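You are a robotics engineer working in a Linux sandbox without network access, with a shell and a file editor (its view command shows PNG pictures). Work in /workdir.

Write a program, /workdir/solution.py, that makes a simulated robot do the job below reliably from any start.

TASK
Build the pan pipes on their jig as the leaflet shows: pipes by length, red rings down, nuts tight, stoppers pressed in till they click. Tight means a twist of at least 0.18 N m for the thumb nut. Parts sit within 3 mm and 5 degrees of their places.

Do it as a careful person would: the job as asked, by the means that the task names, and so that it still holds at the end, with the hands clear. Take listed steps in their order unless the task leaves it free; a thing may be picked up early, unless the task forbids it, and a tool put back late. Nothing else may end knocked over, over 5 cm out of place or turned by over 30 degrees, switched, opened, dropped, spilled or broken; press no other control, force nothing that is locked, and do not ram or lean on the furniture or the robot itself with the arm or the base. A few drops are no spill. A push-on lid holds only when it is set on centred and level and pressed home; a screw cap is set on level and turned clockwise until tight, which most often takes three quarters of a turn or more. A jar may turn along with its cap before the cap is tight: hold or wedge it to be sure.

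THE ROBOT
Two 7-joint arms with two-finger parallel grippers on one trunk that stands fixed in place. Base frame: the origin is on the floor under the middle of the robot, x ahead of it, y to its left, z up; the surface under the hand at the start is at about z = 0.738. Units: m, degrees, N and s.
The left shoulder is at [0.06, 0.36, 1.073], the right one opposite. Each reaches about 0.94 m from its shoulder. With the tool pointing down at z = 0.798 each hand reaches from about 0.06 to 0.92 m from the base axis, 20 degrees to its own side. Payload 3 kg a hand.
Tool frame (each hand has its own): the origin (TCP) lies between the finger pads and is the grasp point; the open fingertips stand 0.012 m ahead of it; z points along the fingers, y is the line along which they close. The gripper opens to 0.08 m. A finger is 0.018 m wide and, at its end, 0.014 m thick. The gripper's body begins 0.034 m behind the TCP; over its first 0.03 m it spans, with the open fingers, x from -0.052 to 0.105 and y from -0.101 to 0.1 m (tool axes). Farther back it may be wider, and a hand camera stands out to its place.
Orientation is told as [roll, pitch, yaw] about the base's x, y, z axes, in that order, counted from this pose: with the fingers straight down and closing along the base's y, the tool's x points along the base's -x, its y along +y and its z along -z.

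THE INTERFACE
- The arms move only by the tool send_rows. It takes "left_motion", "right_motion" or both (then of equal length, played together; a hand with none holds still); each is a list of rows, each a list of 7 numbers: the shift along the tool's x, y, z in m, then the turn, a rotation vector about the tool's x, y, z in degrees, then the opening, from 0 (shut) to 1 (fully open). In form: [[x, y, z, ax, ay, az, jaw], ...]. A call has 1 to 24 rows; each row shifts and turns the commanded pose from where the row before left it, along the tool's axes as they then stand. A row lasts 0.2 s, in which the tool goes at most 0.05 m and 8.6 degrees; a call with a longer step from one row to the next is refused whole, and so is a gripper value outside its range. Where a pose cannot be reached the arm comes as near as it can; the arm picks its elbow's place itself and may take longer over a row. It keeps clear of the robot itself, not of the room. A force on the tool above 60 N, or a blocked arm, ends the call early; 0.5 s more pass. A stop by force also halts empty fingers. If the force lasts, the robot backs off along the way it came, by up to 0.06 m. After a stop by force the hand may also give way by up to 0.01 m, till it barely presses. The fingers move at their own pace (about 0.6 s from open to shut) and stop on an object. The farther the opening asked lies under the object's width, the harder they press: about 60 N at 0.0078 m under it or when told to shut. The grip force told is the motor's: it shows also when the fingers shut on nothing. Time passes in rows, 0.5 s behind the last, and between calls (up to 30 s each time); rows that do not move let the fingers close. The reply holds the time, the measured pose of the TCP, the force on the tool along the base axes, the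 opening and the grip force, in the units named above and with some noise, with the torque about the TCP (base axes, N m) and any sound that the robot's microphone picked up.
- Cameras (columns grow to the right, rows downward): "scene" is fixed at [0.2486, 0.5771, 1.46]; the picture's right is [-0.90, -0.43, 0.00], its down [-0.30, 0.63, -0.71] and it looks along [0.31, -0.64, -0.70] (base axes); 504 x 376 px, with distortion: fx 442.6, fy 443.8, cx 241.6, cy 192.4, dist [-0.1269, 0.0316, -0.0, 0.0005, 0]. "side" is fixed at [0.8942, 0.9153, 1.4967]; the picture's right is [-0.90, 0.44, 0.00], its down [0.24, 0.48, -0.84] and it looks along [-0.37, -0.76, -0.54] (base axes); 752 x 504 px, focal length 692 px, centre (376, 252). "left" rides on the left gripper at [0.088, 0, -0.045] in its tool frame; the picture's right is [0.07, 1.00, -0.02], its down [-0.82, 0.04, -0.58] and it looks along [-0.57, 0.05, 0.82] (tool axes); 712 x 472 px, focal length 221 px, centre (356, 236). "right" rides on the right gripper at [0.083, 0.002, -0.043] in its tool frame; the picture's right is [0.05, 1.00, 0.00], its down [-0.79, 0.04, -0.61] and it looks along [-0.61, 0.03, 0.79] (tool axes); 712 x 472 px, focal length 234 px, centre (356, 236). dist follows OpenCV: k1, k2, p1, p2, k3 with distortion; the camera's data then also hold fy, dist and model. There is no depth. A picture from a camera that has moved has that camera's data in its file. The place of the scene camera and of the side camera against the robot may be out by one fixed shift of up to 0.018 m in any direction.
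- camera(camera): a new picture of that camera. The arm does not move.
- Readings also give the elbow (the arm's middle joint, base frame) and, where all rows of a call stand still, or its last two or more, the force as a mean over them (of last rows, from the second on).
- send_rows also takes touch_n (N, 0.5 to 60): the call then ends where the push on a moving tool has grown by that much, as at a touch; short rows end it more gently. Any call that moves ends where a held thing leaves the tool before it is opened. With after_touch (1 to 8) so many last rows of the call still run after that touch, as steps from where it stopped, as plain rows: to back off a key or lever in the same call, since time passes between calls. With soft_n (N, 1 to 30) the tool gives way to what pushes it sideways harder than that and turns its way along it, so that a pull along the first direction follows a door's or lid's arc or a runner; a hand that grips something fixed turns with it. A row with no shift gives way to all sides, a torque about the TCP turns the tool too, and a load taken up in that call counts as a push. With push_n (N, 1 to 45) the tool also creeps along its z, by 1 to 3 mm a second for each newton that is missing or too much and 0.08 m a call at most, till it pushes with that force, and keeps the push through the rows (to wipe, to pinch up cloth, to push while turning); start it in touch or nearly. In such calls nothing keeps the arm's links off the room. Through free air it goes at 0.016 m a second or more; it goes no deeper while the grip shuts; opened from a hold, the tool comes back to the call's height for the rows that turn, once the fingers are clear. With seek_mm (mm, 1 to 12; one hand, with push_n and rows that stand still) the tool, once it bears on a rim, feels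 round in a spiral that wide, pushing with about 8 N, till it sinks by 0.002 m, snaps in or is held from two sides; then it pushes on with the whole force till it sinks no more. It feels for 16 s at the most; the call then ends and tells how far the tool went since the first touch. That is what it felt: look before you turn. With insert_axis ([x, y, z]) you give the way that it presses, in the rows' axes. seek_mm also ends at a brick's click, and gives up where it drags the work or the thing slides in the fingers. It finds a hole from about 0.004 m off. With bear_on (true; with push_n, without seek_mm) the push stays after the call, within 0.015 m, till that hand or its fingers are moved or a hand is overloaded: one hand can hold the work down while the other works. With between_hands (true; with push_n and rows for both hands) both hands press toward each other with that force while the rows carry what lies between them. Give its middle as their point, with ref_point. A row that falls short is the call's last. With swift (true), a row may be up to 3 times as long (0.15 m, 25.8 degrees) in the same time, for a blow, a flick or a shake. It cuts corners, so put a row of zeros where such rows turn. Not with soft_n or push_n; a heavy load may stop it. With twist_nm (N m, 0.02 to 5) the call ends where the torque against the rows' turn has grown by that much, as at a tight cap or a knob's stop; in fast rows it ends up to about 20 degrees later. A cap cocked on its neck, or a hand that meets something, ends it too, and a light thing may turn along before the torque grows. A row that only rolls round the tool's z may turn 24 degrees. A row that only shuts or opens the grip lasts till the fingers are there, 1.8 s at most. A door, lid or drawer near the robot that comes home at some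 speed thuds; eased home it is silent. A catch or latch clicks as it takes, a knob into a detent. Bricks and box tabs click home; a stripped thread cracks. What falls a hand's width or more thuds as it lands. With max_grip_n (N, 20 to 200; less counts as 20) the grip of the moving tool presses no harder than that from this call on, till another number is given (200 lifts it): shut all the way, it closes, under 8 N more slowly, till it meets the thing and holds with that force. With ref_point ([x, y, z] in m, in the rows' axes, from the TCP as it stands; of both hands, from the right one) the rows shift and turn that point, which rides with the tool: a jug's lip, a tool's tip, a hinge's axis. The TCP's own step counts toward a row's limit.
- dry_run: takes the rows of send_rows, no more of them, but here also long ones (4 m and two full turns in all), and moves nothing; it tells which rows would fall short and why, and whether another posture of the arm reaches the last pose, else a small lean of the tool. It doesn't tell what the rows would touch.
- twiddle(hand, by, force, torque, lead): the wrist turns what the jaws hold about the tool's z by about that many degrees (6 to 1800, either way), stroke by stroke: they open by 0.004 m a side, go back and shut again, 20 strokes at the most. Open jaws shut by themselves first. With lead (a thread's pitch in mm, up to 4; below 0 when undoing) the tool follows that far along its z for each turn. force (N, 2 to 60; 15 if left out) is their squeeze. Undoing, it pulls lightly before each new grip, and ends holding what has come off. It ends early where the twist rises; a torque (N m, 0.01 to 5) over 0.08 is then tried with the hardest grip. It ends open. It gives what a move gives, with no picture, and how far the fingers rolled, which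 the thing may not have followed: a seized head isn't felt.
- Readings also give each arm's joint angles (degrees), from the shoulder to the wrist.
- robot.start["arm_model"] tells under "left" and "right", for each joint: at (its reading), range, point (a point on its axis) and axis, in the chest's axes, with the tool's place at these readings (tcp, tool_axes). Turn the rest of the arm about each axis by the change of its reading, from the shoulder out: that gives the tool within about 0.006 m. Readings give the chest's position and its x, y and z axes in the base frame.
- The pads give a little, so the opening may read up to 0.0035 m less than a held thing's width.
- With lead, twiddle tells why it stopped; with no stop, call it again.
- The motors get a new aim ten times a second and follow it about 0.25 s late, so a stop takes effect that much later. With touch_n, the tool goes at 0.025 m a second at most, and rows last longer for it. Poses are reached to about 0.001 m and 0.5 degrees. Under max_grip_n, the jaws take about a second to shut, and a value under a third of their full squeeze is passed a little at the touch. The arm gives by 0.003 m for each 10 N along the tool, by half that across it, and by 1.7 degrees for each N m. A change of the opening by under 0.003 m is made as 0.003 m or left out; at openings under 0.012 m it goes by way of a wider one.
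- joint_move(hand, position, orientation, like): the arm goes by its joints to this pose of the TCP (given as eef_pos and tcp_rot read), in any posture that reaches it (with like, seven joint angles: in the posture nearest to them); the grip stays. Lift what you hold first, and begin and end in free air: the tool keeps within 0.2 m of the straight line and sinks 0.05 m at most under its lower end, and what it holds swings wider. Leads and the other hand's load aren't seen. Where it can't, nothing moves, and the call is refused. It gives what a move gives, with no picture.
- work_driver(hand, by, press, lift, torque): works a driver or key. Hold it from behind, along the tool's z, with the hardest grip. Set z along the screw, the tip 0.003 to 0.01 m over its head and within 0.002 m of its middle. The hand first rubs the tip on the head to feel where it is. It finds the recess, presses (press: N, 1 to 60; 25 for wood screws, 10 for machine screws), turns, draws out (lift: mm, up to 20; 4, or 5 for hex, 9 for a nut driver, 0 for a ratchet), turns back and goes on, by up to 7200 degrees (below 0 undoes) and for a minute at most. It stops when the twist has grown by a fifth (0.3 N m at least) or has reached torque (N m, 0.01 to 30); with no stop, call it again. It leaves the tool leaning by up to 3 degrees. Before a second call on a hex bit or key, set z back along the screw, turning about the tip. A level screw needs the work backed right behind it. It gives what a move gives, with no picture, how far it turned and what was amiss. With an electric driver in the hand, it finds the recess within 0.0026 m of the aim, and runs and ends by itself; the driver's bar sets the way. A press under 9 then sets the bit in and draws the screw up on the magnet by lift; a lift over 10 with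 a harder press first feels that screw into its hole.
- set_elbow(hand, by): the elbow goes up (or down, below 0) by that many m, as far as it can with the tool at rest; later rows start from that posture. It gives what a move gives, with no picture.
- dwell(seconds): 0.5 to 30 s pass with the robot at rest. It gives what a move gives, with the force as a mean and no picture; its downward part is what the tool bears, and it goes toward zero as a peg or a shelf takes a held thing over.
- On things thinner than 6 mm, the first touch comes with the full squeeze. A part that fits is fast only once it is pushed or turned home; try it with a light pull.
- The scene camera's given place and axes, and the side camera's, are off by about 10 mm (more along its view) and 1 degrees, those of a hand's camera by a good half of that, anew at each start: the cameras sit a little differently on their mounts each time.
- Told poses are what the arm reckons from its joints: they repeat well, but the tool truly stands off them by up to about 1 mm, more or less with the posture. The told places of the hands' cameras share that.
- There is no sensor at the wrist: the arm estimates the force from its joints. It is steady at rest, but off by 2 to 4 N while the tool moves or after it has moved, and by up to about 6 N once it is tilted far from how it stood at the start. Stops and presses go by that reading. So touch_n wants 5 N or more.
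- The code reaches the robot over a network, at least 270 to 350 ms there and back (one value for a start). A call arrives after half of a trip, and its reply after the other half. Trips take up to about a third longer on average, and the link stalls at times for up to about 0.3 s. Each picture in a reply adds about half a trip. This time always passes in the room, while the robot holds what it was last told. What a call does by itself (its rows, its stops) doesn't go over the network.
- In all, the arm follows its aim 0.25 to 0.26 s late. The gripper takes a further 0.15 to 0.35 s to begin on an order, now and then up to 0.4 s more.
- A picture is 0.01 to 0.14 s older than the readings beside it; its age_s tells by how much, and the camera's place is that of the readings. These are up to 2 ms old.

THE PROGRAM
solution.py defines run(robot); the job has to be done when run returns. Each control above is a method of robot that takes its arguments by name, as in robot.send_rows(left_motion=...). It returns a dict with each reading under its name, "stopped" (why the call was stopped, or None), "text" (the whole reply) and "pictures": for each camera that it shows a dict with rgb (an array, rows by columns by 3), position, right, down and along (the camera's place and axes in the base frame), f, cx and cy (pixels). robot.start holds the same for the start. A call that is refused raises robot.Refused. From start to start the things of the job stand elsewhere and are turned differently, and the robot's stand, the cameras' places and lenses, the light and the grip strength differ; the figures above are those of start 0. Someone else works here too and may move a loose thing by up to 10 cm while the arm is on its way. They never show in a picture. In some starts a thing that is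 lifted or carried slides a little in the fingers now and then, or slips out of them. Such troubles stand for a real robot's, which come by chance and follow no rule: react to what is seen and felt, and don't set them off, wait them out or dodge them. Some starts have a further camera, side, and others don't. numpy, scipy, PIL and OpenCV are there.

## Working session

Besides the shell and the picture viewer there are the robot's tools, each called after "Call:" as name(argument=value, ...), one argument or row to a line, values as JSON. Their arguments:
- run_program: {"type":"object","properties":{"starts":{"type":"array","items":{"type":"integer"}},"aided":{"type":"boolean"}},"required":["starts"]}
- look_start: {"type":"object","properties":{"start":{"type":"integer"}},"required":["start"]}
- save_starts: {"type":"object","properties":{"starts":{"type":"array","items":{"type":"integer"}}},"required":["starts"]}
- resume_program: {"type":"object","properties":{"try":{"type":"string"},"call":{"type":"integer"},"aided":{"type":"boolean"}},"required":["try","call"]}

Start 0 reads:
time: 0.0
left_eef_pos: [0.6288, 0.2727, 1.0905]
left_tcp_rot: [0.0, 0.0, -0.1]
left_ft_force: [0.0, 0.0, 0.0]
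left_ft_torque: [0.0, 0.0, 0.0]
left_finger_gap: 0.08
left_grasp_force: 0.1
left_joint angles: [5.7, 3.9, 3.1, 110.7, -0.2, 65.3, 8.8]
left_elbow: [0.1631, 0.345, 1.383]
right_eef_pos: [0.5062, -0.2249, 1.0253]
right_tcp_rot: [0.0, 0.0, 0.0]
right_ft_force: [0.0, 0.0, 0.0]
right_ft_torque: [0.0, 0.0, 0.0]
right_finger_gap: 0.08
right_grasp_force: 0.1
right_joint angles: [10.2, -10.7, 6.5, 137.8, 1.5, 52.8, 15.7]
right_elbow: [0.0802, -0.3468, 1.3991]
chest position: [0.0001, -0.0001, 1.0731]
chest axes: [[1.0, -0.0003, 0.0], [0.0003, 1.0, 0.0], [0.0, 0.0, 1.0]]
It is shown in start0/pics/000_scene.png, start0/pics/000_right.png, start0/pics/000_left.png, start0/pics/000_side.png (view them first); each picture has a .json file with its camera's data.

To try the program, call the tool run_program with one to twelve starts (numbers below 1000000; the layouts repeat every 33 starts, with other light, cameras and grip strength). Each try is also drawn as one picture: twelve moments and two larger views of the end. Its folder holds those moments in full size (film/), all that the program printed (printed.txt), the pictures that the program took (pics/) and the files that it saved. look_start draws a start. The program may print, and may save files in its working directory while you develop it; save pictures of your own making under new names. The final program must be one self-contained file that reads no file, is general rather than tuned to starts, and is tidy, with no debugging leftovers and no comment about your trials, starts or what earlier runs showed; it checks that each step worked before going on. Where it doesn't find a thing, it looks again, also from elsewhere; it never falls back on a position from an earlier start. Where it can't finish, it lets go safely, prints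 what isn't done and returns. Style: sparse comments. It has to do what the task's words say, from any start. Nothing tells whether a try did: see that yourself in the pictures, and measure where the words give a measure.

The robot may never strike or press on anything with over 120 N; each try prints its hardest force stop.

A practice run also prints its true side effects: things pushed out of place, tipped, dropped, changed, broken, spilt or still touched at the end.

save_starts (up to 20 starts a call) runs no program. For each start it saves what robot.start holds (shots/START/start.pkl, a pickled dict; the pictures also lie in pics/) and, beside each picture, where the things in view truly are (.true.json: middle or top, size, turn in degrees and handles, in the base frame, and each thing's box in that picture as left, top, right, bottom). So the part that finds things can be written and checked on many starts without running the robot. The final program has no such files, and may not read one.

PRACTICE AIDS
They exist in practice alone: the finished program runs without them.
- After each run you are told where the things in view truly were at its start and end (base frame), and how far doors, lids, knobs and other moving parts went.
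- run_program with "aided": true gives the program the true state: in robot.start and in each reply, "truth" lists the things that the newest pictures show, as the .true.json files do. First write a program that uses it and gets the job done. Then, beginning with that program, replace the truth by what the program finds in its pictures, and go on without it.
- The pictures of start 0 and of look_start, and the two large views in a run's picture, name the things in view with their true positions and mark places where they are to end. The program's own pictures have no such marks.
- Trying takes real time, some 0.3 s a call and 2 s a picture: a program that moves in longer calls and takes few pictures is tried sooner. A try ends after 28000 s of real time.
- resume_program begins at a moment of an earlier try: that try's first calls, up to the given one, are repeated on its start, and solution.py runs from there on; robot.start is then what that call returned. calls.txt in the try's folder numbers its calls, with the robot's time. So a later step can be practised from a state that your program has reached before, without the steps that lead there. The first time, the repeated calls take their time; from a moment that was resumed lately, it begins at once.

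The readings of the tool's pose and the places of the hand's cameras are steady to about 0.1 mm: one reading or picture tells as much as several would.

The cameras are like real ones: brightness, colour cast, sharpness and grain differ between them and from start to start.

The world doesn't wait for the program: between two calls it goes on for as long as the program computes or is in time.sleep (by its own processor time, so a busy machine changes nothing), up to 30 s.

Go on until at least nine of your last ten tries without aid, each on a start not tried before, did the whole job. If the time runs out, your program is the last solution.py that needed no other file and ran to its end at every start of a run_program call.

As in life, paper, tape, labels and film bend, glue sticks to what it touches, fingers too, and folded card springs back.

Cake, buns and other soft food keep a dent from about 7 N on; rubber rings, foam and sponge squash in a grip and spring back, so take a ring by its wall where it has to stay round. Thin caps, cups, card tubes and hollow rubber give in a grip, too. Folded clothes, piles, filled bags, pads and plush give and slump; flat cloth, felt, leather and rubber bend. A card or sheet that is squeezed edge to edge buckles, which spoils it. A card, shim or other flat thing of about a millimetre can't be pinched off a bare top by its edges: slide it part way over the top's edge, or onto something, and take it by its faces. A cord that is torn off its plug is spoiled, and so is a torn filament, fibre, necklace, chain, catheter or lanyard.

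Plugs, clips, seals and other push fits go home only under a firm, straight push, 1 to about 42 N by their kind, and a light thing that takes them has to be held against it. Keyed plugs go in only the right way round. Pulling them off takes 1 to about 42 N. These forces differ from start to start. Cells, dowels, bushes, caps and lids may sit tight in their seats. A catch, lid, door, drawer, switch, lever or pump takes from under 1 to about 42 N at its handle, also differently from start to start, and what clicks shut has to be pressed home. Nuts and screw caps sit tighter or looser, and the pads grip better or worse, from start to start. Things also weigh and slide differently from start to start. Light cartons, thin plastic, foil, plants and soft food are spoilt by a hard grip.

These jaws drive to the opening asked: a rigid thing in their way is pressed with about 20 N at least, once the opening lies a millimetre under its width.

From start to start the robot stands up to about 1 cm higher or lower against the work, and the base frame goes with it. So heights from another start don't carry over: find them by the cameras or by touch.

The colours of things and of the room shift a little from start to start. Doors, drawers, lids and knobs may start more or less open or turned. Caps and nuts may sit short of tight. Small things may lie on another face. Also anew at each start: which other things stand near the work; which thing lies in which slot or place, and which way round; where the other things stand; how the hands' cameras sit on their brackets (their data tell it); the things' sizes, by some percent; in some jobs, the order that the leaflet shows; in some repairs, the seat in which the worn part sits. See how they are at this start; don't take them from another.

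```bash
cd /workdir && ls -laR . | head -50 && for f in start0/pics/*.json; do echo $f; cat $f; echo; done; nproc; free -g; python3 -c "import cv2, scipy, numpy; print(cv2.__version__, scipy.__version__, numpy.__version__)"; pip list 2>/dev/null
```

```text
.:
total 16
drwxr-xr-x  4 agent agent 4096 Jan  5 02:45 .
drwxr-xr-x 22 root  root  4096 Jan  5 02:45 ..
drwxr-xr-x  2 agent agent 4096 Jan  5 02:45 pics
drwxr-xr-x  3 agent agent 4096 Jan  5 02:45 start0

./pics:
total 8
drwxr-xr-x 2 agent agent 4096 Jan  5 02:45 .
drwxr-xr-x 4 agent agent 4096 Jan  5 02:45 ..

./start0:
total 12
drwxr-xr-x 3 agent agent 4096 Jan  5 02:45 .
drwxr-xr-x 4 agent agent 4096 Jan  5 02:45 ..
drwxr-xr-x 2 agent agent 4096 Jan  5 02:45 pics

./start0/pics:
total 1732
drwxr-xr-x 2 agent agent   4096 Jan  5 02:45 .
drwxr-xr-x 3 agent agent   4096 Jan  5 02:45 ..
-rw-r--r-- 1 agent agent    196 Jan  1  1970 000_left.json
-rw-r--r-- 1 agent agent 415171 Jan  1  1970 000_left.png
-rw-r--r-- 1 agent agent    198 Jan  1  1970 000_right.json
-rw-r--r-- 1 agent agent 446577 Jan  1  1970 000_right.png
-rw-r--r-- 1 agent agent    272 Jan  1  1970 000_scene.json
-rw-r--r-- 1 agent agent 295860 Jan  1  1970 000_scene.png
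-rw-r--r-- 1 agent agent    198 Jan  1  1970 000_side.json
-rw-r--r-- 1 agent agent 577875 Jan  1  1970 000_side.png
start0/pics/000_left.json
{"position": [0.5412, 0.2736, 1.1367], "right": [-0.0645, 0.9978, 0.0183], "down": [0.8163, 0.0422, 0.5761], "along": [0.574, 0.052, -0.8171], "f": 220.9, "cx": 356.0, "cy": 236.0, "age_s": 0.082}
start0/pics/000_right.json
{"position": [0.4237, -0.2233, 1.0686], "right": [-0.0513, 0.9987, 0.0004], "down": [0.7892, 0.0403, 0.6129], "along": [0.612, 0.0318, -0.7902], "f": 234.5, "cx": 356.0, "cy": 236.0, "age_s": 0.074}
start0/pics/000_scene.json
{"position": [0.2486, 0.5771, 1.46], "right": [-0.902, -0.4318, 0.0], "down": [-0.3039, 0.6347, -0.7105], "along": [0.3068, -0.6408, -0.7037], "f": 442.6, "cx": 241.6, "cy": 192.4, "fy": 443.8, "dist": [-0.1269, 0.0316, -0.0, 0.0005, 0], "model": "radial", "age_s": 0.075}
start0/pics/000_side.json
{"position": [0.8942, 0.9153, 1.4967], "right": [-0.8984, 0.4392, 0.0], "down": [0.2359, 0.4826, -0.8434], "along": [-0.3704, -0.7578, -0.5372], "f": 692.4, "cx": 376.0, "cy": 252.0, "age_s": 0.097}
2
               total        used        free      shared  buff/cache   available
Mem:               3           0           3           0           0           3
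Swap:              0           0           0
4.12.0 1.16.1 2.3.5
```

View /workdir/start0/pics/000_scene.png

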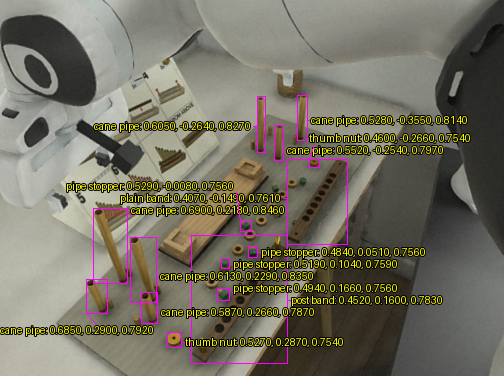

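View /workdir/start0/pics/000_right.png

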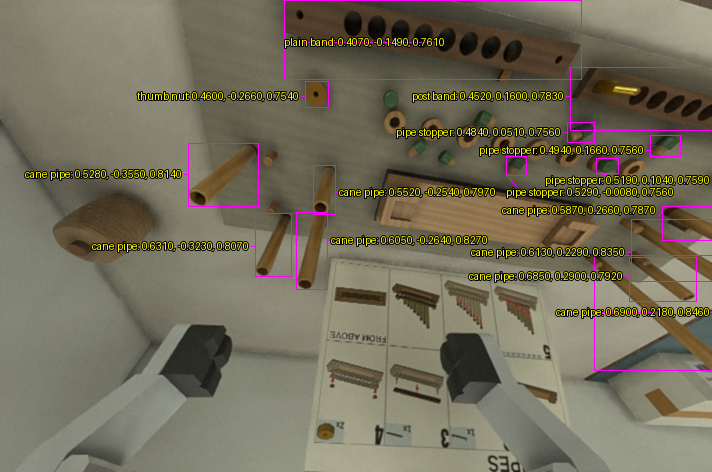

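View /workdir/start0/pics/000_left.png

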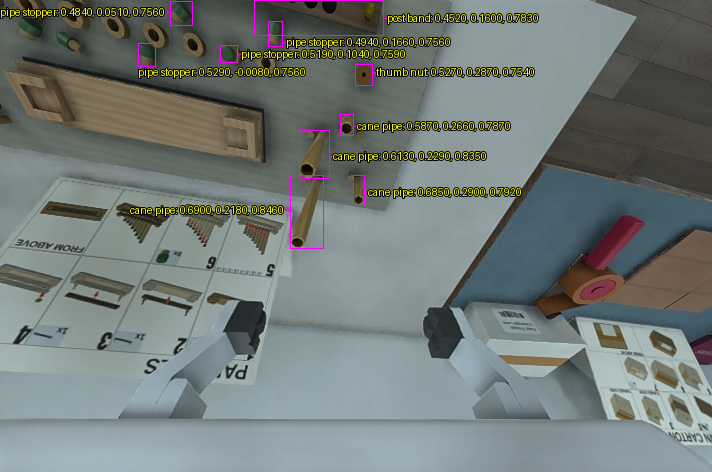

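View /workdir/start0/pics/000_side.png

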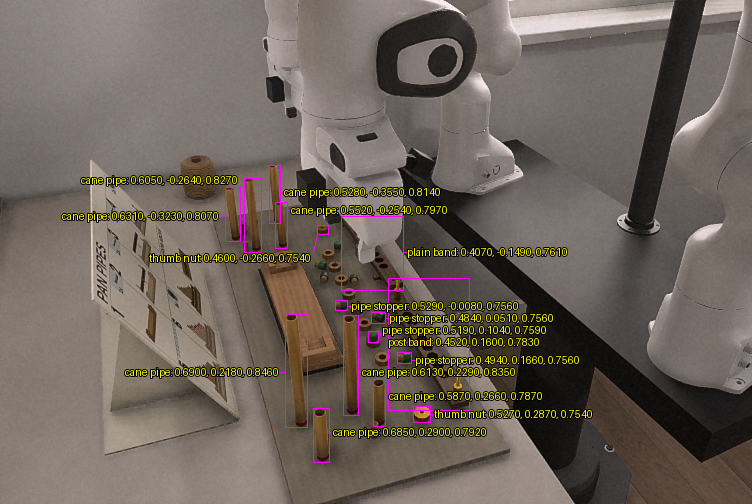

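Call:
save_starts(
  starts=[0,1,2,3,4,5,6,7,8,9,10,11,12,13,14,15,16,17,18,19],
)

```text
shots/0: start.pkl, pics/000_scene.true.json, pics/000_right.true.json, pics/000_left.true.json, pics/000_side.true.json
shots/1: start.pkl, pics/000_scene.true.json, pics/000_right.true.json, pics/000_left.true.json, pics/000_side.true.json
shots/2: start.pkl, pics/000_scene.true.json, pics/000_right.true.json, pics/000_left.true.json, pics/000_side.true.json
shots/3: start.pkl, pics/000_scene.true.json, pics/000_right.true.json, pics/000_left.true.json, pics/000_side.true.json
shots/4: start.pkl, pics/000_scene.true.json, pics/000_right.true.json, pics/000_left.true.json, pics/000_side.true.json
shots/5: start.pkl, pics/000_scene.true.json, pics/000_right.true.json, pics/000_left.true.json, pics/000_side.true.json
shots/6: start.pkl, pics/000_scene.true.json, pics/000_right.true.json, pics/000_left.true.json, pics/000_side.true.json
shots/7: start.pkl, pics/000_scene.true.json, pics/000_right.true.json, pics/000_left.true.json, pics/000_side.true.json
shots/8: start.pkl, pics/000_scene.true.json, pics/000_right.true.json, pics/000_left.true.json, pics/000_side.true.json
shots/9: start.pkl, pics/000_scene.true.json, pics/000_right.true.json, pics/000_left.true.json, pics/000_side.true.json
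shots/10: start.pkl, pics/000_scene.true.json, pics/000_right.true.json, pics/000_left.true.json, pics/000_side.true.json
shots/11: start.pkl, pics/000_scene.true.json, pics/000_right.true.json, pics/000_left.true.json, pics/000_side.true.json
start 12: the simulator could not run this start; take another
shots/13: start.pkl, pics/000_scene.true.json, pics/000_right.true.json, pics/000_left.true.json, pics/000_side.true.json
shots/14: start.pkl, pics/000_scene.true.json, pics/000_right.true.json, pics/000_left.true.json, pics/000_side.true.json
shots/15: start.pkl, pics/000_scene.true.json, pics/000_right.true.json, pics/000_left.true.json, pics/000_side.true.json
shots/16: start.pkl, pics/000_scene.true.json, pics/000_right.true.json, pics/000_left.true.json, pics/000_side.true.json
shots/17: start.pkl, pics/000_scene.true.json, pics/000_right.true.json, pics/000_left.true.json, pics/000_side.true.json
shots/18: start.pkl, pics/000_scene.true.json, pics/000_right.true.json, pics/000_left.true.json, pics/000_side.true.json
shots/19: start.pkl, pics/000_scene.true.json, pics/000_right.true.json, pics/000_left.true.json, pics/000_side.true.json
```

```bash
cd /workdir && ls -R shots | head -40; python3 -m pip list 2>/dev/null; which gcc g++ cc clang
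```

```text
shots:
0
1
10
11
13
14
15
16
17
18
19
2
3
4
5
6
7
8
9

shots/0:
pics
start.pkl

shots/0/pics:
000_left.json
000_left.png
000_left.true.json
000_right.json
000_right.png
000_right.true.json
000_scene.json
000_scene.png
000_scene.true.json
000_side.json
000_side.png
000_side.true.json

shots/1:which: no gcc in (/usr/local/sbin:/usr/local/bin:/usr/sbin:/usr/bin:/sbin:/bin)
which: no g++ in (/usr/local/sbin:/usr/local/bin:/usr/sbin:/usr/bin:/sbin:/bin)
which: no cc in (/usr/local/sbin:/usr/local/bin:/usr/sbin:/usr/bin:/sbin:/bin)
which: no clang in (/usr/local/sbin:/usr/local/bin:/usr/sbin:/usr/bin:/sbin:/bin)
```

View /workdir/shots/0/pics/000_right.png

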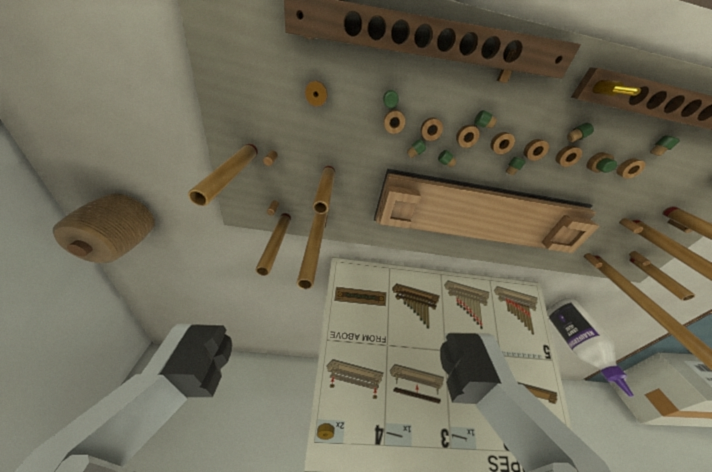

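```bash
cd /workdir && mkdir -p dev && cat > dev/montage.py <<'EOF'
import sys, cv2, numpy as np
def montage(files, cols, out, scale=1.0, labels=None):
    ims=[cv2.imread(f) if isinstance(f,str) else f for f in files]
    ims=[cv2.resize(i,None,fx=scale,fy=scale,interpolation=cv2.INTER_AREA if scale<1 else cv2.INTER_CUBIC) for i in ims]
    h=max(i.shape[0] for i in ims); w=max(i.shape[1] for i in ims)
    rows=(len(ims)+cols-1)//cols
    M=np.zeros((rows*h,cols*w,3),np.uint8)
    for k,i in enumerate(ims):
        r,c=divmod(k,cols)
        M[r*h:r*h+i.shape[0],c*w:c*w+i.shape[1]]=i
        t=labels[k] if labels else (files[k][-28:] if isinstance(files[k],str) else str(k))
        cv2.putText(M,t,(c*w+3,r*h+14),0,0.45,(0,255,255),1)
    cv2.imwrite(out,M)
if __name__=='__main__':
    montage(sys.argv[4:],int(sys.argv[2]),sys.argv[1],float(sys.argv[3]))
EOF
python3 dev/montage.py pics/m.png 3 1.0 shots/{1,2,3,4,5,6,7,8,9}/pics/000_scene.png
python3 - <<'EOF'
import json,glob,pickle
for s in sorted(int(x.split('/')[1]) for x in glob.glob('shots/*')):
    th={}
    for f in glob.glob(f'shots/{s}/pics/*.true.json'):
        for t in json.load(open(f))['things']:
            th[(t['name'],tuple(t.get('centre',t.get('top',[]))))]=t
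    d=pickle.load(open(f'shots/{s}/start.pkl','rb'))
    print('==',s,d['left_eef_pos'],d['right_eef_pos'],list(d['pictures']), len(th), d['pictures']['left']['f'], d['pictures']['right']['f'],d['pictures']['right']['rgb'].shape, 'dist' in d['pictures']['right'])
    if s<4:
      for t in th.values(): print('  ',{k:v for k,v in t.items() if k!='box'})
EOF
```

```text
== 0 [0.6288, 0.2727, 1.0905] [0.5062, -0.2249, 1.0253] ['scene', 'right', 'left', 'side'] 16 220.9 234.5 (472, 712, 3) False
   {'name': 'post band', 'centre': [0.452, 0.16, 0.783], 'size': [0.283, 0.028, 0.054], 'yaw': 83.0, 'tilt': 0, 'foot_top_z': [0.755, 0.81]}
   {'name': 'plain band', 'centre': [0.407, -0.149, 0.761], 'size': [0.283, 0.028, 0.011], 'yaw': 86.0, 'tilt': 0, 'foot_top_z': [0.755, 0.767]}
   {'name': 'cane pipe', 'centre': [0.69, 0.218, 0.846], 'size': [0.017, 0.016, 0.197], 'yaw': -179.0, 'tilt': 0, 'foot_top_z': [0.748, 0.945]}
   {'name': 'cane pipe', 'centre': [0.613, 0.229, 0.835], 'size': [0.017, 0.016, 0.175], 'yaw': 91.0, 'tilt': 0, 'foot_top_z': [0.748, 0.923]}
   {'name': 'cane pipe', 'centre': [0.605, -0.264, 0.827], 'size': [0.017, 0.016, 0.158], 'yaw': -84.0, 'tilt': 0, 'foot_top_z': [0.748, 0.905]}
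   {'name': 'cane pipe', 'centre': [0.528, -0.355, 0.814], 'size': [0.017, 0.016, 0.131], 'yaw': -63.0, 'tilt': 0, 'foot_top_z': [0.748, 0.879]}
   {'name': 'cane pipe', 'centre': [0.631, -0.323, 0.807], 'size': [0.017, 0.016, 0.118], 'yaw': 33.0, 'tilt': 0, 'foot_top_z': [0.748, 0.866]}
   {'name': 'cane pipe', 'centre': [0.552, -0.254, 0.797], 'size': [0.017, 0.016, 0.098], 'yaw': -51.0, 'tilt': 0, 'foot_top_z': [0.748, 0.846]}
   {'name': 'cane pipe', 'centre': [0.685, 0.29, 0.792], 'size': [0.017, 0.016, 0.088], 'yaw': 55.0, 'tilt': 0, 'foot_top_z': [0.748, 0.835]}
   {'name': 'cane pipe', 'centre': [0.587, 0.266, 0.787], 'size': [0.017, 0.016, 0.079], 'yaw': 37.0, 'tilt': 0, 'foot_top_z': [0.748, 0.827]}
   {'name': 'thumb nut', 'centre': [0.527, 0.287, 0.754], 'size': [0.024, 0.024, 0.012], 'yaw': 36.0, 'tilt': 0, 'foot_top_z': [0.748, 0.76]}
   {'name': 'thumb nut', 'centre': [0.46, -0.266, 0.754], 'size': [0.024, 0.024, 0.012], 'yaw': 145.0, 'tilt': 0, 'foot_top_z': [0.748, 0.76]}
   {'name': 'pipe stopper', 'centre': [0.494, 0.166, 0.756], 'size': [0.017, 0.017, 0.022], 'yaw': 89.0, 'tilt': 93, 'foot_top_z': [0.746, 0.766]}
   {'name': 'pipe stopper', 'centre': [0.519, 0.104, 0.759], 'size': [0.017, 0.017, 0.022], 'yaw': 110.0, 'tilt': 0, 'foot_top_z': [0.748, 0.77]}
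   {'name': 'pipe stopper', 'centre': [0.484, 0.051, 0.756], 'size': [0.017, 0.017, 0.022], 'yaw': -161.0, 'tilt': 93, 'foot_top_z': [0.746, 0.766]}
   {'name': 'pipe stopper', 'centre': [0.529, -0.008, 0.756], 'size': [0.017, 0.017, 0.022], 'yaw': 90.0, 'tilt': 93, 'foot_top_z': [0.746, 0.766]}
== 1 [0.604, 0.3341, 1.0861] [0.5746, -0.2187, 1.0905] ['scene', 'right', 'left', 'side'] 16 249.8 258.8 (472, 712, 3) False
   {'name': 'post band', 'centre': [0.526, 0.188, 0.774], 'size': [0.29, 0.029, 0.056], 'yaw': 92.0, 'tilt': 0, 'foot_top_z': [0.746, 0.802]}
   {'name': 'plain band', 'centre': [0.546, -0.163, 0.748], 'size': [0.29, 0.029, 0.012], 'yaw': 102.0, 'tilt': 2, 'foot_top_z': [0.738, 0.759]}
   {'name': 'cane pipe', 'centre': [0.737, -0.283, 0.839], 'size': [0.017, 0.016, 0.202], 'yaw': 17.0, 'tilt': 0, 'foot_top_z': [0.738, 0.94]}
   {'name': 'cane pipe', 'centre': [0.788, -0.311, 0.828], 'size': [0.017, 0.016, 0.179], 'yaw': 167.0, 'tilt': 0, 'foot_top_z': [0.738, 0.918]}
   {'name': 'cane pipe', 'centre': [0.659, 0.259, 0.819], 'size': [0.017, 0.016, 0.161], 'yaw': -15.0, 'tilt': 0, 'foot_top_z': [0.738, 0.9]}
   {'name': 'cane pipe', 'centre': [0.723, 0.358, 0.805], 'size': [0.017, 0.016, 0.135], 'yaw': -83.0, 'tilt': 0, 'foot_top_z': [0.738, 0.873]}
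   {'name': 'cane pipe', 'centre': [0.753, 0.283, 0.799], 'size': [0.017, 0.016, 0.121], 'yaw': 12.0, 'tilt': 0, 'foot_top_z': [0.738, 0.859]}
   {'name': 'cane pipe', 'centre': [0.725, -0.222, 0.789], 'size': [0.017, 0.016, 0.101], 'yaw': 35.0, 'tilt': 0, 'foot_top_z': [0.738, 0.839]}
   {'name': 'cane pipe', 'centre': [0.787, -0.228, 0.783], 'size': [0.017, 0.016, 0.09], 'yaw': -146.0, 'tilt': 0, 'foot_top_z': [0.738, 0.828]}
   {'name': 'cane pipe', 'centre': [0.662, 0.31, 0.778], 'size': [0.017, 0.016, 0.081], 'yaw': -6.0, 'tilt': 0, 'foot_top_z': [0.738, 0.819]}
   {'name': 'thumb nut', 'centre': [0.587, 0.245, 0.744], 'size': [0.025, 0.025, 0.012], 'yaw': -174.0, 'tilt': 0, 'foot_top_z': [0.738, 0.751]}
   {'name': 'thumb nut', 'centre': [0.615, -0.264, 0.744], 'size': [0.025, 0.025, 0.012], 'yaw': -110.0, 'tilt': 0, 'foot_top_z': [0.738, 0.751]}
   {'name': 'pipe stopper', 'centre': [0.588, 0.193, 0.746], 'size': [0.017, 0.017, 0.022], 'yaw': 0.0, 'tilt': 93, 'foot_top_z': [0.737, 0.755]}
   {'name': 'pipe stopper', 'centre': [0.583, 0.155, 0.746], 'size': [0.017, 0.017, 0.022], 'yaw': -88.0, 'tilt': 93, 'foot_top_z': [0.737, 0.755]}
   {'name': 'pipe stopper', 'centre': [0.647, 0.056, 0.746], 'size': [0.017, 0.017, 0.022], 'yaw': -20.0, 'tilt': 93, 'foot_top_z': [0.737, 0.755]}
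   {'name': 'pipe stopper', 'centre': [0.593, 0.001, 0.746], 'size': [0.017, 0.017, 0.022], 'yaw': 78.0, 'tilt': 93, 'foot_top_z': [0.736, 0.757]}
== 2 [0.5112, 0.254, 1.0675] [0.6087, -0.1307, 1.0601] ['scene', 'right', 'left', 'side'] 16 216.8 216.9 (472, 712, 3) False
   {'name': 'post band', 'centre': [0.439, 0.117, 0.772], 'size': [0.291, 0.029, 0.056], 'yaw': 88.0, 'tilt': 0, 'foot_top_z': [0.744, 0.8]}
   {'name': 'plain band', 'centre': [0.416, -0.192, 0.75], 'size': [0.291, 0.029, 0.012], 'yaw': 70.0, 'tilt': 0, 'foot_top_z': [0.744, 0.756]}
   {'name': 'cane pipe', 'centre': [0.606, -0.306, 0.838], 'size': [0.017, 0.016, 0.202], 'yaw': -33.0, 'tilt': 0, 'foot_top_z': [0.736, 0.939]}
   {'name': 'cane pipe', 'centre': [0.624, -0.376, 0.826], 'size': [0.017, 0.016, 0.18], 'yaw': 89.0, 'tilt': 0, 'foot_top_z': [0.736, 0.916]}
   {'name': 'cane pipe', 'centre': [0.676, 0.244, 0.817], 'size': [0.017, 0.016, 0.162], 'yaw': -116.0, 'tilt': 0, 'foot_top_z': [0.736, 0.898]}
   {'name': 'cane pipe', 'centre': [0.687, 0.166, 0.804], 'size': [0.017, 0.016, 0.135], 'yaw': -176.0, 'tilt': 0, 'foot_top_z': [0.736, 0.871]}
   {'name': 'cane pipe', 'centre': [0.596, 0.171, 0.797], 'size': [0.017, 0.016, 0.121], 'yaw': 77.0, 'tilt': 0, 'foot_top_z': [0.736, 0.858]}
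   {'name': 'cane pipe', 'centre': [0.555, -0.304, 0.787], 'size': [0.017, 0.016, 0.101], 'yaw': 30.0, 'tilt': 0, 'foot_top_z': [0.736, 0.838]}
   {'name': 'cane pipe', 'centre': [0.61, 0.231, 0.781], 'size': [0.017, 0.016, 0.09], 'yaw': 65.0, 'tilt': 0, 'foot_top_z': [0.736, 0.826]}
   {'name': 'cane pipe', 'centre': [0.527, -0.365, 0.777], 'size': [0.017, 0.016, 0.081], 'yaw': -42.0, 'tilt': 0, 'foot_top_z': [0.736, 0.817]}
   {'name': 'thumb nut', 'centre': [0.541, 0.177, 0.743], 'size': [0.025, 0.025, 0.013], 'yaw': -112.0, 'tilt': 0, 'foot_top_z': [0.736, 0.749]}
   {'name': 'thumb nut', 'centre': [0.515, -0.301, 0.743], 'size': [0.025, 0.025, 0.013], 'yaw': 47.0, 'tilt': 0, 'foot_top_z': [0.736, 0.749]}
   {'name': 'pipe stopper', 'centre': [0.553, 0.08, 0.745], 'size': [0.017, 0.017, 0.022], 'yaw': -152.0, 'tilt': 93, 'foot_top_z': [0.734, 0.755]}
   {'name': 'pipe stopper', 'centre': [0.51, 0.085, 0.747], 'size': [0.017, 0.017, 0.022], 'yaw': 115.0, 'tilt': 0, 'foot_top_z': [0.736, 0.759]}
   {'name': 'pipe stopper', 'centre': [0.489, 0.0, 0.745], 'size': [0.017, 0.017, 0.022], 'yaw': 154.0, 'tilt': 93, 'foot_top_z': [0.734, 0.755]}
   {'name': 'pipe stopper', 'centre': [0.485, -0.038, 0.747], 'size': [0.017, 0.017, 0.022], 'yaw': -58.0, 'tilt': 0, 'foot_top_z': [0.736, 0.759]}
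== 3 [0.5007, 0.1248, 1.019] [0.5412, -0.2525, 1.1005] ['scene', 'right', 'left', 'side'] 16 255.4 256.3 (472, 712, 3) False
   {'name': 'post band', 'centre': [0.455, 0.087, 0.788], 'size': [0.293, 0.029, 0.056], 'yaw': -97.0, 'tilt': 0, 'foot_top_z': [0.76, 0.816]}
   {'name': 'plain band', 'centre': [0.412, -0.276, 0.766], 'size': [0.293, 0.029, 0.012], 'yaw': 95.0, 'tilt': 0, 'foot_top_z': [0.76, 0.772]}
   {'name': 'cane pipe', 'centre': [0.62, -0.426, 0.854], 'size': [0.017, 0.017, 0.204], 'yaw': -54.0, 'tilt': 0, 'foot_top_z': [0.752, 0.956]}
   {'name': 'cane pipe', 'centre': [0.67, 0.187, 0.843], 'size': [0.017, 0.017, 0.181], 'yaw': 75.0, 'tilt': 0, 'foot_top_z': [0.752, 0.933]}
   {'name': 'cane pipe', 'centre': [0.63, 0.132, 0.834], 'size': [0.017, 0.017, 0.163], 'yaw': 13.0, 'tilt': 0, 'foot_top_z': [0.752, 0.915]}
   {'name': 'cane pipe', 'centre': [0.678, 0.153, 0.82], 'size': [0.017, 0.017, 0.136], 'yaw': 55.0, 'tilt': 0, 'foot_top_z': [0.752, 0.888]}
   {'name': 'cane pipe', 'centre': [0.615, -0.353, 0.813], 'size': [0.017, 0.017, 0.122], 'yaw': 52.0, 'tilt': 0, 'foot_top_z': [0.752, 0.874]}
   {'name': 'cane pipe', 'centre': [0.593, 0.219, 0.803], 'size': [0.017, 0.017, 0.102], 'yaw': -153.0, 'tilt': 0, 'foot_top_z': [0.752, 0.854]}
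   {'name': 'cane pipe', 'centre': [0.561, -0.341, 0.797], 'size': [0.017, 0.017, 0.091], 'yaw': 139.0, 'tilt': 0, 'foot_top_z': [0.752, 0.843]}
   {'name': 'cane pipe', 'centre': [0.538, -0.442, 0.793], 'size': [0.017, 0.017, 0.082], 'yaw': -94.0, 'tilt': 0, 'foot_top_z': [0.752, 0.834]}
   {'name': 'thumb nut', 'centre': [0.512, 0.228, 0.758], 'size': [0.025, 0.025, 0.013], 'yaw': -73.0, 'tilt': 0, 'foot_top_z': [0.752, 0.765]}
   {'name': 'thumb nut', 'centre': [0.477, -0.378, 0.758], 'size': [0.025, 0.025, 0.013], 'yaw': 172.0, 'tilt': 0, 'foot_top_z': [0.752, 0.765]}
   {'name': 'pipe stopper', 'centre': [0.495, 0.072, 0.76], 'size': [0.017, 0.017, 0.022], 'yaw': -129.0, 'tilt': 93, 'foot_top_z': [0.75, 0.771]}
   {'name': 'pipe stopper', 'centre': [0.544, 0.002, 0.76], 'size': [0.017, 0.017, 0.022], 'yaw': -13.0, 'tilt': 93, 'foot_top_z': [0.75, 0.771]}
   {'name': 'pipe stopper', 'centre': [0.542, -0.031, 0.76], 'size': [0.017, 0.017, 0.022], 'yaw': 113.0, 'tilt': 93, 'foot_top_z': [0.75, 0.771]}
   {'name': 'pipe stopper', 'centre': [0.486, -0.061, 0.763], 'size': [0.017, 0.017, 0.022], 'yaw': -22.0, 'tilt': 0, 'foot_top_z': [0.752, 0.774]}
== 4 [0.5381, 0.3782, 1.0477] [0.4079, -0.0498, 1.067] ['scene', 'right', 'left', 'side'] 16 241.8 252.9 (472, 712, 3) False
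== 5 [0.5484, 0.2278, 1.0041] [0.6361, -0.2118, 1.04] ['scene', 'right', 'left', 'side'] 16 237.4 229.9 (472, 712, 3) False
== 6 [0.5995, 0.1514, 1.0659] [0.5992, -0.3018, 1.0918] ['scene', 'right', 'left', 'side'] 16 230.1 235.9 (472, 712, 3) False
== 7 [0.4951, 0.4615, 1.0671] [0.4092, -0.0346, 1.0759] ['scene', 'right', 'left', 'side'] 16 253.5 228.7 (472, 712, 3) False
== 8 [0.5031, 0.198, 1.0249] [0.6167, -0.2502, 1.0429] ['scene', 'right', 'left', 'side'] 16 253.2 228.1 (472, 712, 3) False
== 9 [0.5533, 0.2797, 1.0695] [0.6798, -0.1649, 1.1067] ['scene', 'right', 'left', 'side'] 16 238.6 246.6 (472, 712, 3) False
== 10 [0.5543, 0.0066, 1.021] [0.466, -0.4661, 1.0445] ['scene', 'right', 'left', 'side'] 16 231.2 265.4 (472, 712, 3) False
== 11 [0.4052, 0.0676, 1.0867] [0.5191, -0.3393, 1.0061] ['scene', 'right', 'left', 'side'] 16 225.5 246.6 (472, 712, 3) False
== 13 [0.6206, 0.1719, 1.0653] [0.5371, -0.4271, 1.0371] ['scene', 'right', 'left', 'side'] 16 236.9 267.3 (472, 712, 3) False
== 14 [0.5536, 0.4205, 1.0656] [0.4812, -0.0598, 1.0094] ['scene', 'right', 'left', 'side'] 16 257.0 253.4 (472, 712, 3) False
== 15 [0.6276, 0.2471, 1.0431] [0.4578, -0.2347, 0.9908] ['scene', 'right', 'left', 'side'] 16 214.4 267.9 (472, 712, 3) False
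== 16 [0.5131, 0.126, 0.9972] [0.5462, -0.2881, 1.0852] ['scene', 'right', 'left', 'side'] 16 261.7 237.6 (472, 712, 3) False
== 17 [0.3991, 0.4173, 1.0198] [0.481, -0.0627, 1.0405] ['scene', 'right', 'left', 'side'] 16 244.9 247.8 (472, 712, 3) False
== 18 [0.4603, 0.4642, 1.0115] [0.6215, -0.112, 1.1057] ['scene', 'right', 'left', 'side'] 16 216.5 266.1 (472, 712, 3) False
== 19 [0.5668, 0.1458, 1.0235] [0.4793, -0.3352, 1.0891] ['scene', 'right', 'left', 'side'] 16 248.6 220.7 (472, 712, 3) False
```

View /workdir/pics/m.png

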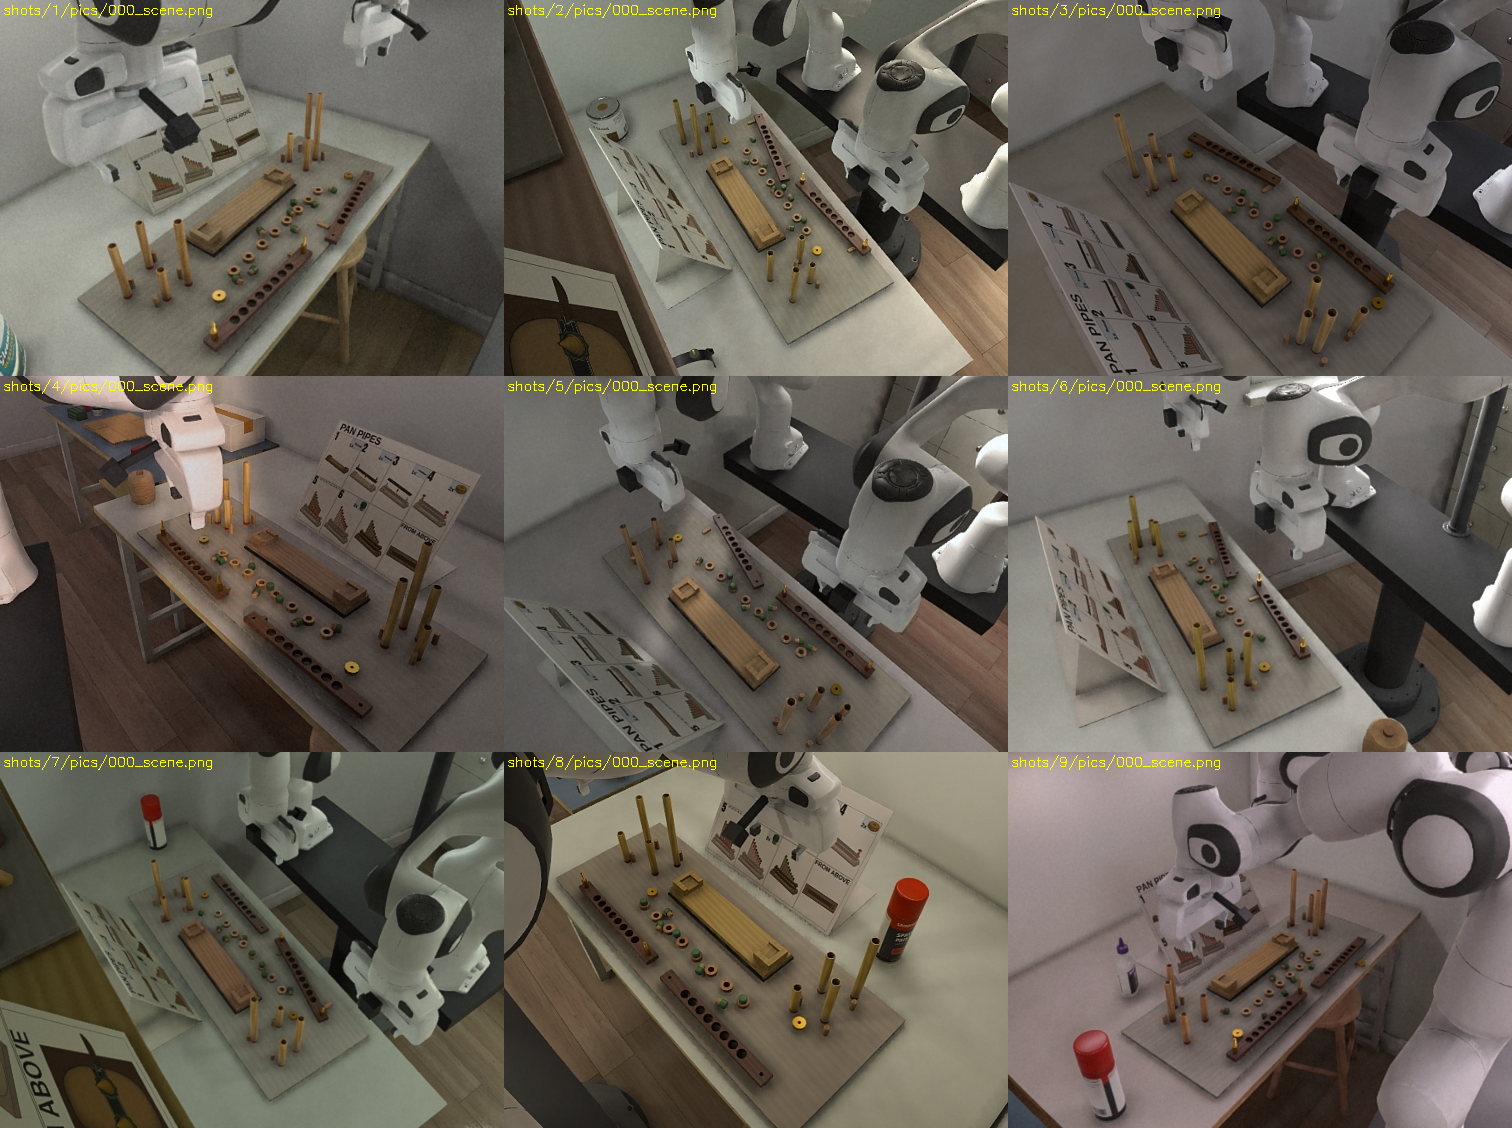

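```bash
cd /workdir && cat > dev/base0.py <<'EOF'
import numpy as np, cv2, pickle, time
from scipy.spatial.transform import Rotation as Rot
R0=np.diag([-1.,1.,-1.])
def rpy2R(r): return Rot.from_euler('xyz',r,degrees=True).as_matrix()@R0
def R2rpy(R): return Rot.from_matrix(R@R0.T).as_euler('xyz',degrees=True)
class Bot:
    def __init__(s,robot):
        s.r=robot; s.last=robot.start; s.jaw={'left':1.,'right':1.}; s.n=0
    def pose(s,h): return np.array(s.last[h+'_eef_pos'],float), rpy2R(s.last[h+'_tcp_rot'])
    def rows(s,p,R,p1,R1,jaw,step=0.045,ang=8.):
        rv=Rot.from_matrix(R.T@R1).as_rotvec()
        n=max(1,int(np.ceil(np.linalg.norm(p1-p)/step)),int(np.ceil(np.degrees(np.linalg.norm(rv))/ang)))
        out=[];Rc=R
        for i in range(n):
            out.append([*(Rc.T@(p1-p)/n),*np.degrees(rv/n),jaw]); Rc=Rc@Rot.from_rotvec(rv/n).as_matrix()
        return [[float(x) for x in r] for r in out]
    def go(s,h,p1,R1=None,jaw=None,step=0.045,**kw):
        p,R=s.pose(h)
        if R1 is None: R1=R
        R1=np.array(R1,float)
        if R1.shape==(3,): R1=rpy2R(R1)
        if jaw is not None: s.jaw[h]=jaw
        rows=s.rows(p,R,np.array(p1,float),R1,s.jaw[h],step)
        for i in range(0,len(rows),24):
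            s.last=s.r.send_rows(**{h+'_motion':rows[i:i+24]},**kw)
            if s.last['stopped']: print('STOP',s.last['stopped']); break
        return s.last
    def pic(s,c,tag=''):
        r=s.r.camera(camera=c); P=r['pictures'][c]
        P=dict(P); P['readings']={k:v for k,v in s.last.items() if k not in('pictures','arm_model')}; P['truth']=r.get('truth')
        pickle.dump(P,open(f'p{s.n:03d}_{c}_{tag}.pkl','wb')); s.n+=1
        return r
EOF
cat dev/base0.py > solution.py; cat >> solution.py <<'EOF'
def run(robot):
    b=Bot(robot)
    print([x for x in dir(robot) if not x.startswith('_')])
    r=b.go('left',[0.5,0.4,1.1],[0,0,0])
    print(r['text'], list(r.keys()), list(r['pictures']))
    r=b.go('right',[0.66,-0.04,1.0],[0,-25,0]); print(r['text'])
    r=b.pic('right','leaf'); print(r['text'],list(r.keys()))
    for y in (0.05,-0.03,-0.11):
        b.go('right',[0.74,y,0.98],[0,-25,0]); b.pic('right','leaf')
    b.go('right',[0.69,-0.11,0.98],[0,-25,0])
    for y in (-0.11,-0.03,0.05):
        b.go('right',[0.69,y,0.88],[0,-25,0]); b.pic('right','leaf')
    b.go('right',[0.6,-0.03,0.95],[0,0,0])
    b.go('right',[0.58,-0.03,0.86],[0,20,0]); b.pic('right','jig')
    b.go('right',[0.58,0.06,0.82],[0,0,0]); b.pic('right','jig')
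    b.go('right',[0.58,-0.10,0.82],[0,0,0]); b.pic('right','jig')
    b.go('right',[0.51,-0.05,0.80],[0,0,0]); b.pic('right','stop')
    b.go('right',[0.52,0.06,0.80],[0,0,0]); b.pic('right','stop')
    b.go('right',[0.47,0.06,0.85],[0,0,0]); b.pic('right','post')
    b.go('right',[0.43,-0.15,0.83],[0,0,0]); b.pic('right','plain')
    b.go('right',[0.47,-0.26,0.82],[0,-30,0]); b.pic('right','pipes')
    print(b.last['text'])
EOF
```

```text
(no output)
```

Call:
run_program(
  starts=[0],
  aided=true,
)

```text
start 0: the program ran to its end; ended at 43 s after 33 calls; force stops 0; side effects: none; picture: runs/002_start0/film.png
truly, at the start (base frame, m): post band middle [0.452, 0.16, 0.783], turned 83.0 degrees; plain band middle [0.407, -0.149, 0.761], turned 86.0 degrees; cane pipe middle [0.69, 0.218, 0.846], turned -179.0 degrees; cane pipe middle [0.613, 0.229, 0.835], turned 91.0 degrees; cane pipe middle [0.605, -0.264, 0.827], turned -84.0 degrees; cane pipe middle [0.528, -0.355, 0.814], turned -63.0 degrees; cane pipe middle [0.631, -0.323, 0.807], turned 33.0 degrees; cane pipe middle [0.552, -0.254, 0.797], turned -51.0 degrees; cane pipe middle [0.685, 0.29, 0.792], turned 55.0 degrees; cane pipe middle [0.587, 0.266, 0.787], turned 37.0 degrees; thumb nut middle [0.527, 0.287, 0.754], turned 36.0 degrees; thumb nut middle [0.46, -0.266, 0.754], turned 145.0 degrees; pipe stopper middle [0.494, 0.166, 0.756], turned 89.0 degrees; pipe stopper middle [0.519, 0.104, 0.759], turned 110.0 degrees; pipe stopper middle [0.484, 0.051, 0.756], turned -161.0 degrees; pipe stopper middle [0.529, -0.008, 0.756], turned 90.0 degrees
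truly, at the end (base frame, m): post band middle [0.452, 0.16, 0.783], turned 83.0 degrees; plain band middle [0.407, -0.149, 0.761], turned 86.0 degrees; cane pipe middle [0.69, 0.218, 0.846], turned -179.0 degrees; cane pipe middle [0.613, 0.229, 0.835], turned 91.0 degrees; cane pipe middle [0.605, -0.264, 0.827], turned -84.0 degrees; cane pipe middle [0.528, -0.355, 0.814], turned -63.0 degrees; cane pipe middle [0.631, -0.323, 0.807], turned 33.0 degrees; cane pipe middle [0.552, -0.254, 0.797], turned -51.0 degrees; cane pipe middle [0.685, 0.29, 0.792], turned 55.0 degrees; cane pipe middle [0.587, 0.266, 0.787], turned 37.0 degrees; thumb nut middle [0.527, 0.287, 0.754], turned 36.0 degrees; thumb nut middle [0.46, -0.266, 0.754], turned 145.0 degrees; pipe stopper middle [0.494, 0.166, 0.756], turned 89.0 degrees; pipe stopper middle [0.519, 0.104, 0.759], turned 110.0 degrees; pipe stopper middle [0.484, 0.051, 0.756], turned -161.0 degrees; pipe stopper middle [0.529, -0.008, 0.756], turned 90.0 degrees
0.3659, 1.3982]
right_eef_pos: [0.5063, -0.225, 1.025]
right_tcp_rot: [0.0, 0.1, 0.0]
right_ft_force: [-0.7, -1.0, 0.4]
right_ft_torque: [0.29, 0.1, -0.02]
right_finger_gap: 0.08
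right_grasp_force: 0.0
right_joint angles: [10.2, -10.7, 6.5, 137.9, 1.5, 52.9, 15.7]
right_elbow: [0.0802, -0.3468, 1.3991]
left joints allow a turn about the tool's z of: [250.0, -130.0]
chest position: [0.0003, -0.0002, 1.0731]
chest axes: [[1.0, 0.0, -0.0002], [0.0, 1.0, 0.0001], [0.0002, -0.0001, 1.0]] ['stopped', 'text', 'time', 'left_eef_pos', 'left_tcp_rot', 'left_ft_force', 'left_ft_torque', 'left_finger_gap', 'left_grasp_force', 'left_joint angles', 'left_elbow', 'right_eef_pos', 'right_tcp_rot', 'right_ft_force', 'right_ft_torque', 'right_finger_gap', 'right_grasp_force', 'right_joint angles', 'right_elbow', "left joints allow a turn about the tool's z of", 'chest position', 'chest axes', 'truth', 'pictures'] []
time: 3.8
left_eef_pos: [0.4998, 0.4, 1.1001]
left_tcp_rot: [0.0, 0.0, 0.0]
left_ft_force: [2.2, -0.3, -2.2]
left_ft_torque: [0.09, 0.14, -0.03]
left_finger_gap: 0.08
left_grasp_force: 0.0
left_joint angles: [-0.7, -19.7, -4.1, 135.2, -1.6, 64.4, -3.9]
left_elbow: [0.031, 0.3662, 1.3979]
right_eef_pos: [0.6602, -0.0399, 1.0004]
right_tcp_rot: [-0.1, -25.1, 0.1]
right_ft_force: [-0.5, -1.8, -1.9]
right_ft_torque: [0.36, -0.1, 0.16]
right_finger_gap: 0.08
right_grasp_force: 0.1
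right_joint angles: [20.5, 18.7, 9.0, 111.3, -29.2, 31.0, 51.0]
right_elbow: [0.2228, -0.285, 1.3459]
right joints allow a turn about the tool's z of: [70.0, -280.0]
chest position: [0.0001, -0.0, 1.0731]
chest axes: [[1.0, 0.0002, 0.0], [-0.0002, 1.0, -0.0001], [0.0, 0.0001, 1.0]]
taken ['stopped', 'text', 'taken', 'truth', 'pictures']
time: 41.9
left_eef_pos: [0.4996, 0.3996, 1.0999]
left_tcp_rot: [0.0, 0.0, -0.1]
left_ft_force: [0.2, 0.4, -1.1]
left_ft_torque: [0.02, 0.08, -0.01]
left_finger_gap: 0.08
left_grasp_force: 0.0
left_joint angles: [-0.7, -19.7, -4.1, 135.2, -1.6, 64.4, -3.9]
left_elbow: [0.031, 0.3662, 1.3979]
right_eef_pos: [0.4698, -0.26, 0.8202]
right_tcp_rot: [0.2, -30.2, -0.2]
right_ft_force: [-0.7, -1.0, -1.0]
right_ft_torque: [0.32, 0.0, 0.03]
right_finger_gap: 0.08
right_grasp_force: 0.2
right_joint angles: [102.8, 47.3, -65.9, 149.6, 128.5, 23.4, -73.4]
right_elbow: [0.0769, -0.095, 1.2629]
right joints allow a turn about the tool's z of: [250.0, -170.0]
chest position: [-0.0, -0.0, 1.0731]
chest axes: [[1.0, 0.0, 0.0001], [0.0, 1.0, -0.0001], [-0.0001, 0.0001, 1.0]]
```

```bash
cd /workdir; ls -R runs/002_start0 | head -80; cat runs/002_start0/calls.txt | head -20; python3 - <<'EOF'
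import cv2,glob,sys
sys.path.insert(0,'dev')
from montage import montage
fs=sorted(glob.glob('runs/002_start0/pics/*right.png'))
print(fs)
ims=[cv2.rotate(cv2.imread(f),cv2.ROTATE_180) for f in fs]
montage(ims[1:2],1,'pics/m.png',2.0)
montage(ims[2:8],2,'pics/m2.png',1.2)
EOF
```

```text
runs/002_start0:
calls.txt
film
film.png
p000_right_leaf.pkl
p001_right_leaf.pkl
p002_right_leaf.pkl
p003_right_leaf.pkl
p004_right_leaf.pkl
p005_right_leaf.pkl
p006_right_leaf.pkl
p007_right_jig.pkl
p008_right_jig.pkl
p009_right_jig.pkl
p010_right_stop.pkl
p011_right_stop.pkl
p012_right_post.pkl
p013_right_plain.pkl
p014_right_pipes.pkl
pics
printed.txt
solution.py

runs/002_start0/film:
00_0s.png
01_6s.png
02_6s.png
03_13s.png
04_18s.png
05_24s.png
06_24s.png
07_30s.png
08_35s.png
09_42s.png
10_42s.png
11_43s.png

runs/002_start0/pics:
000_left.json
000_left.png
000_right.json
000_right.png
000_scene.json
000_scene.png
000_side.json
000_side.png
003_right.json
003_right.png
006_right.json
006_right.png
008_right.json
008_right.png
010_right.json
010_right.png
014_right.json
014_right.png
016_right.json
016_right.png
019_right.json
019_right.png
023_right.json
023_right.png
025_right.json
025_right.png
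027_right.json
027_right.png
030_right.json
030_right.png
032_right.json
032_right.png
035_right.json
035_right.png
037_right.json
037_right.png
040_right.json
040_right.png
1 1.7 s send_rows
2 3.8 s send_rows
3 4.2 s camera
4 6.5 s send_rows
5 6.8 s camera
6 9.0 s send_rows
7 9.3 s camera
8 10.9 s send_rows
9 11.4 s camera
10 12.9 s send_rows
11 15.1 s send_rows
12 15.4 s camera
13 17.6 s send_rows
14 18.0 s camera
15 19.6 s send_rows
16 19.9 s camera
17 22.4 s send_rows
18 23.9 s send_rows
19 24.2 s camera
20 25.8 s send_rows
['runs/002_start0/pics/000_right.png', 'runs/002_start0/pics/003_right.png', 'runs/002_start0/pics/006_right.png', 'runs/002_start0/pics/008_right.png', 'runs/002_start0/pics/010_right.png', 'runs/002_start0/pics/014_right.png', 'runs/002_start0/pics/016_right.png', 'runs/002_start0/pics/019_right.png', 'runs/002_start0/pics/023_right.png', 'runs/002_start0/pics/025_right.png', 'runs/002_start0/pics/027_right.png', 'runs/002_start0/pics/030_right.png', 'runs/002_start0/pics/032_right.png', 'runs/002_start0/pics/035_right.png', 'runs/002_start0/pics/037_right.png', 'runs/002_start0/pics/040_right.png']
```

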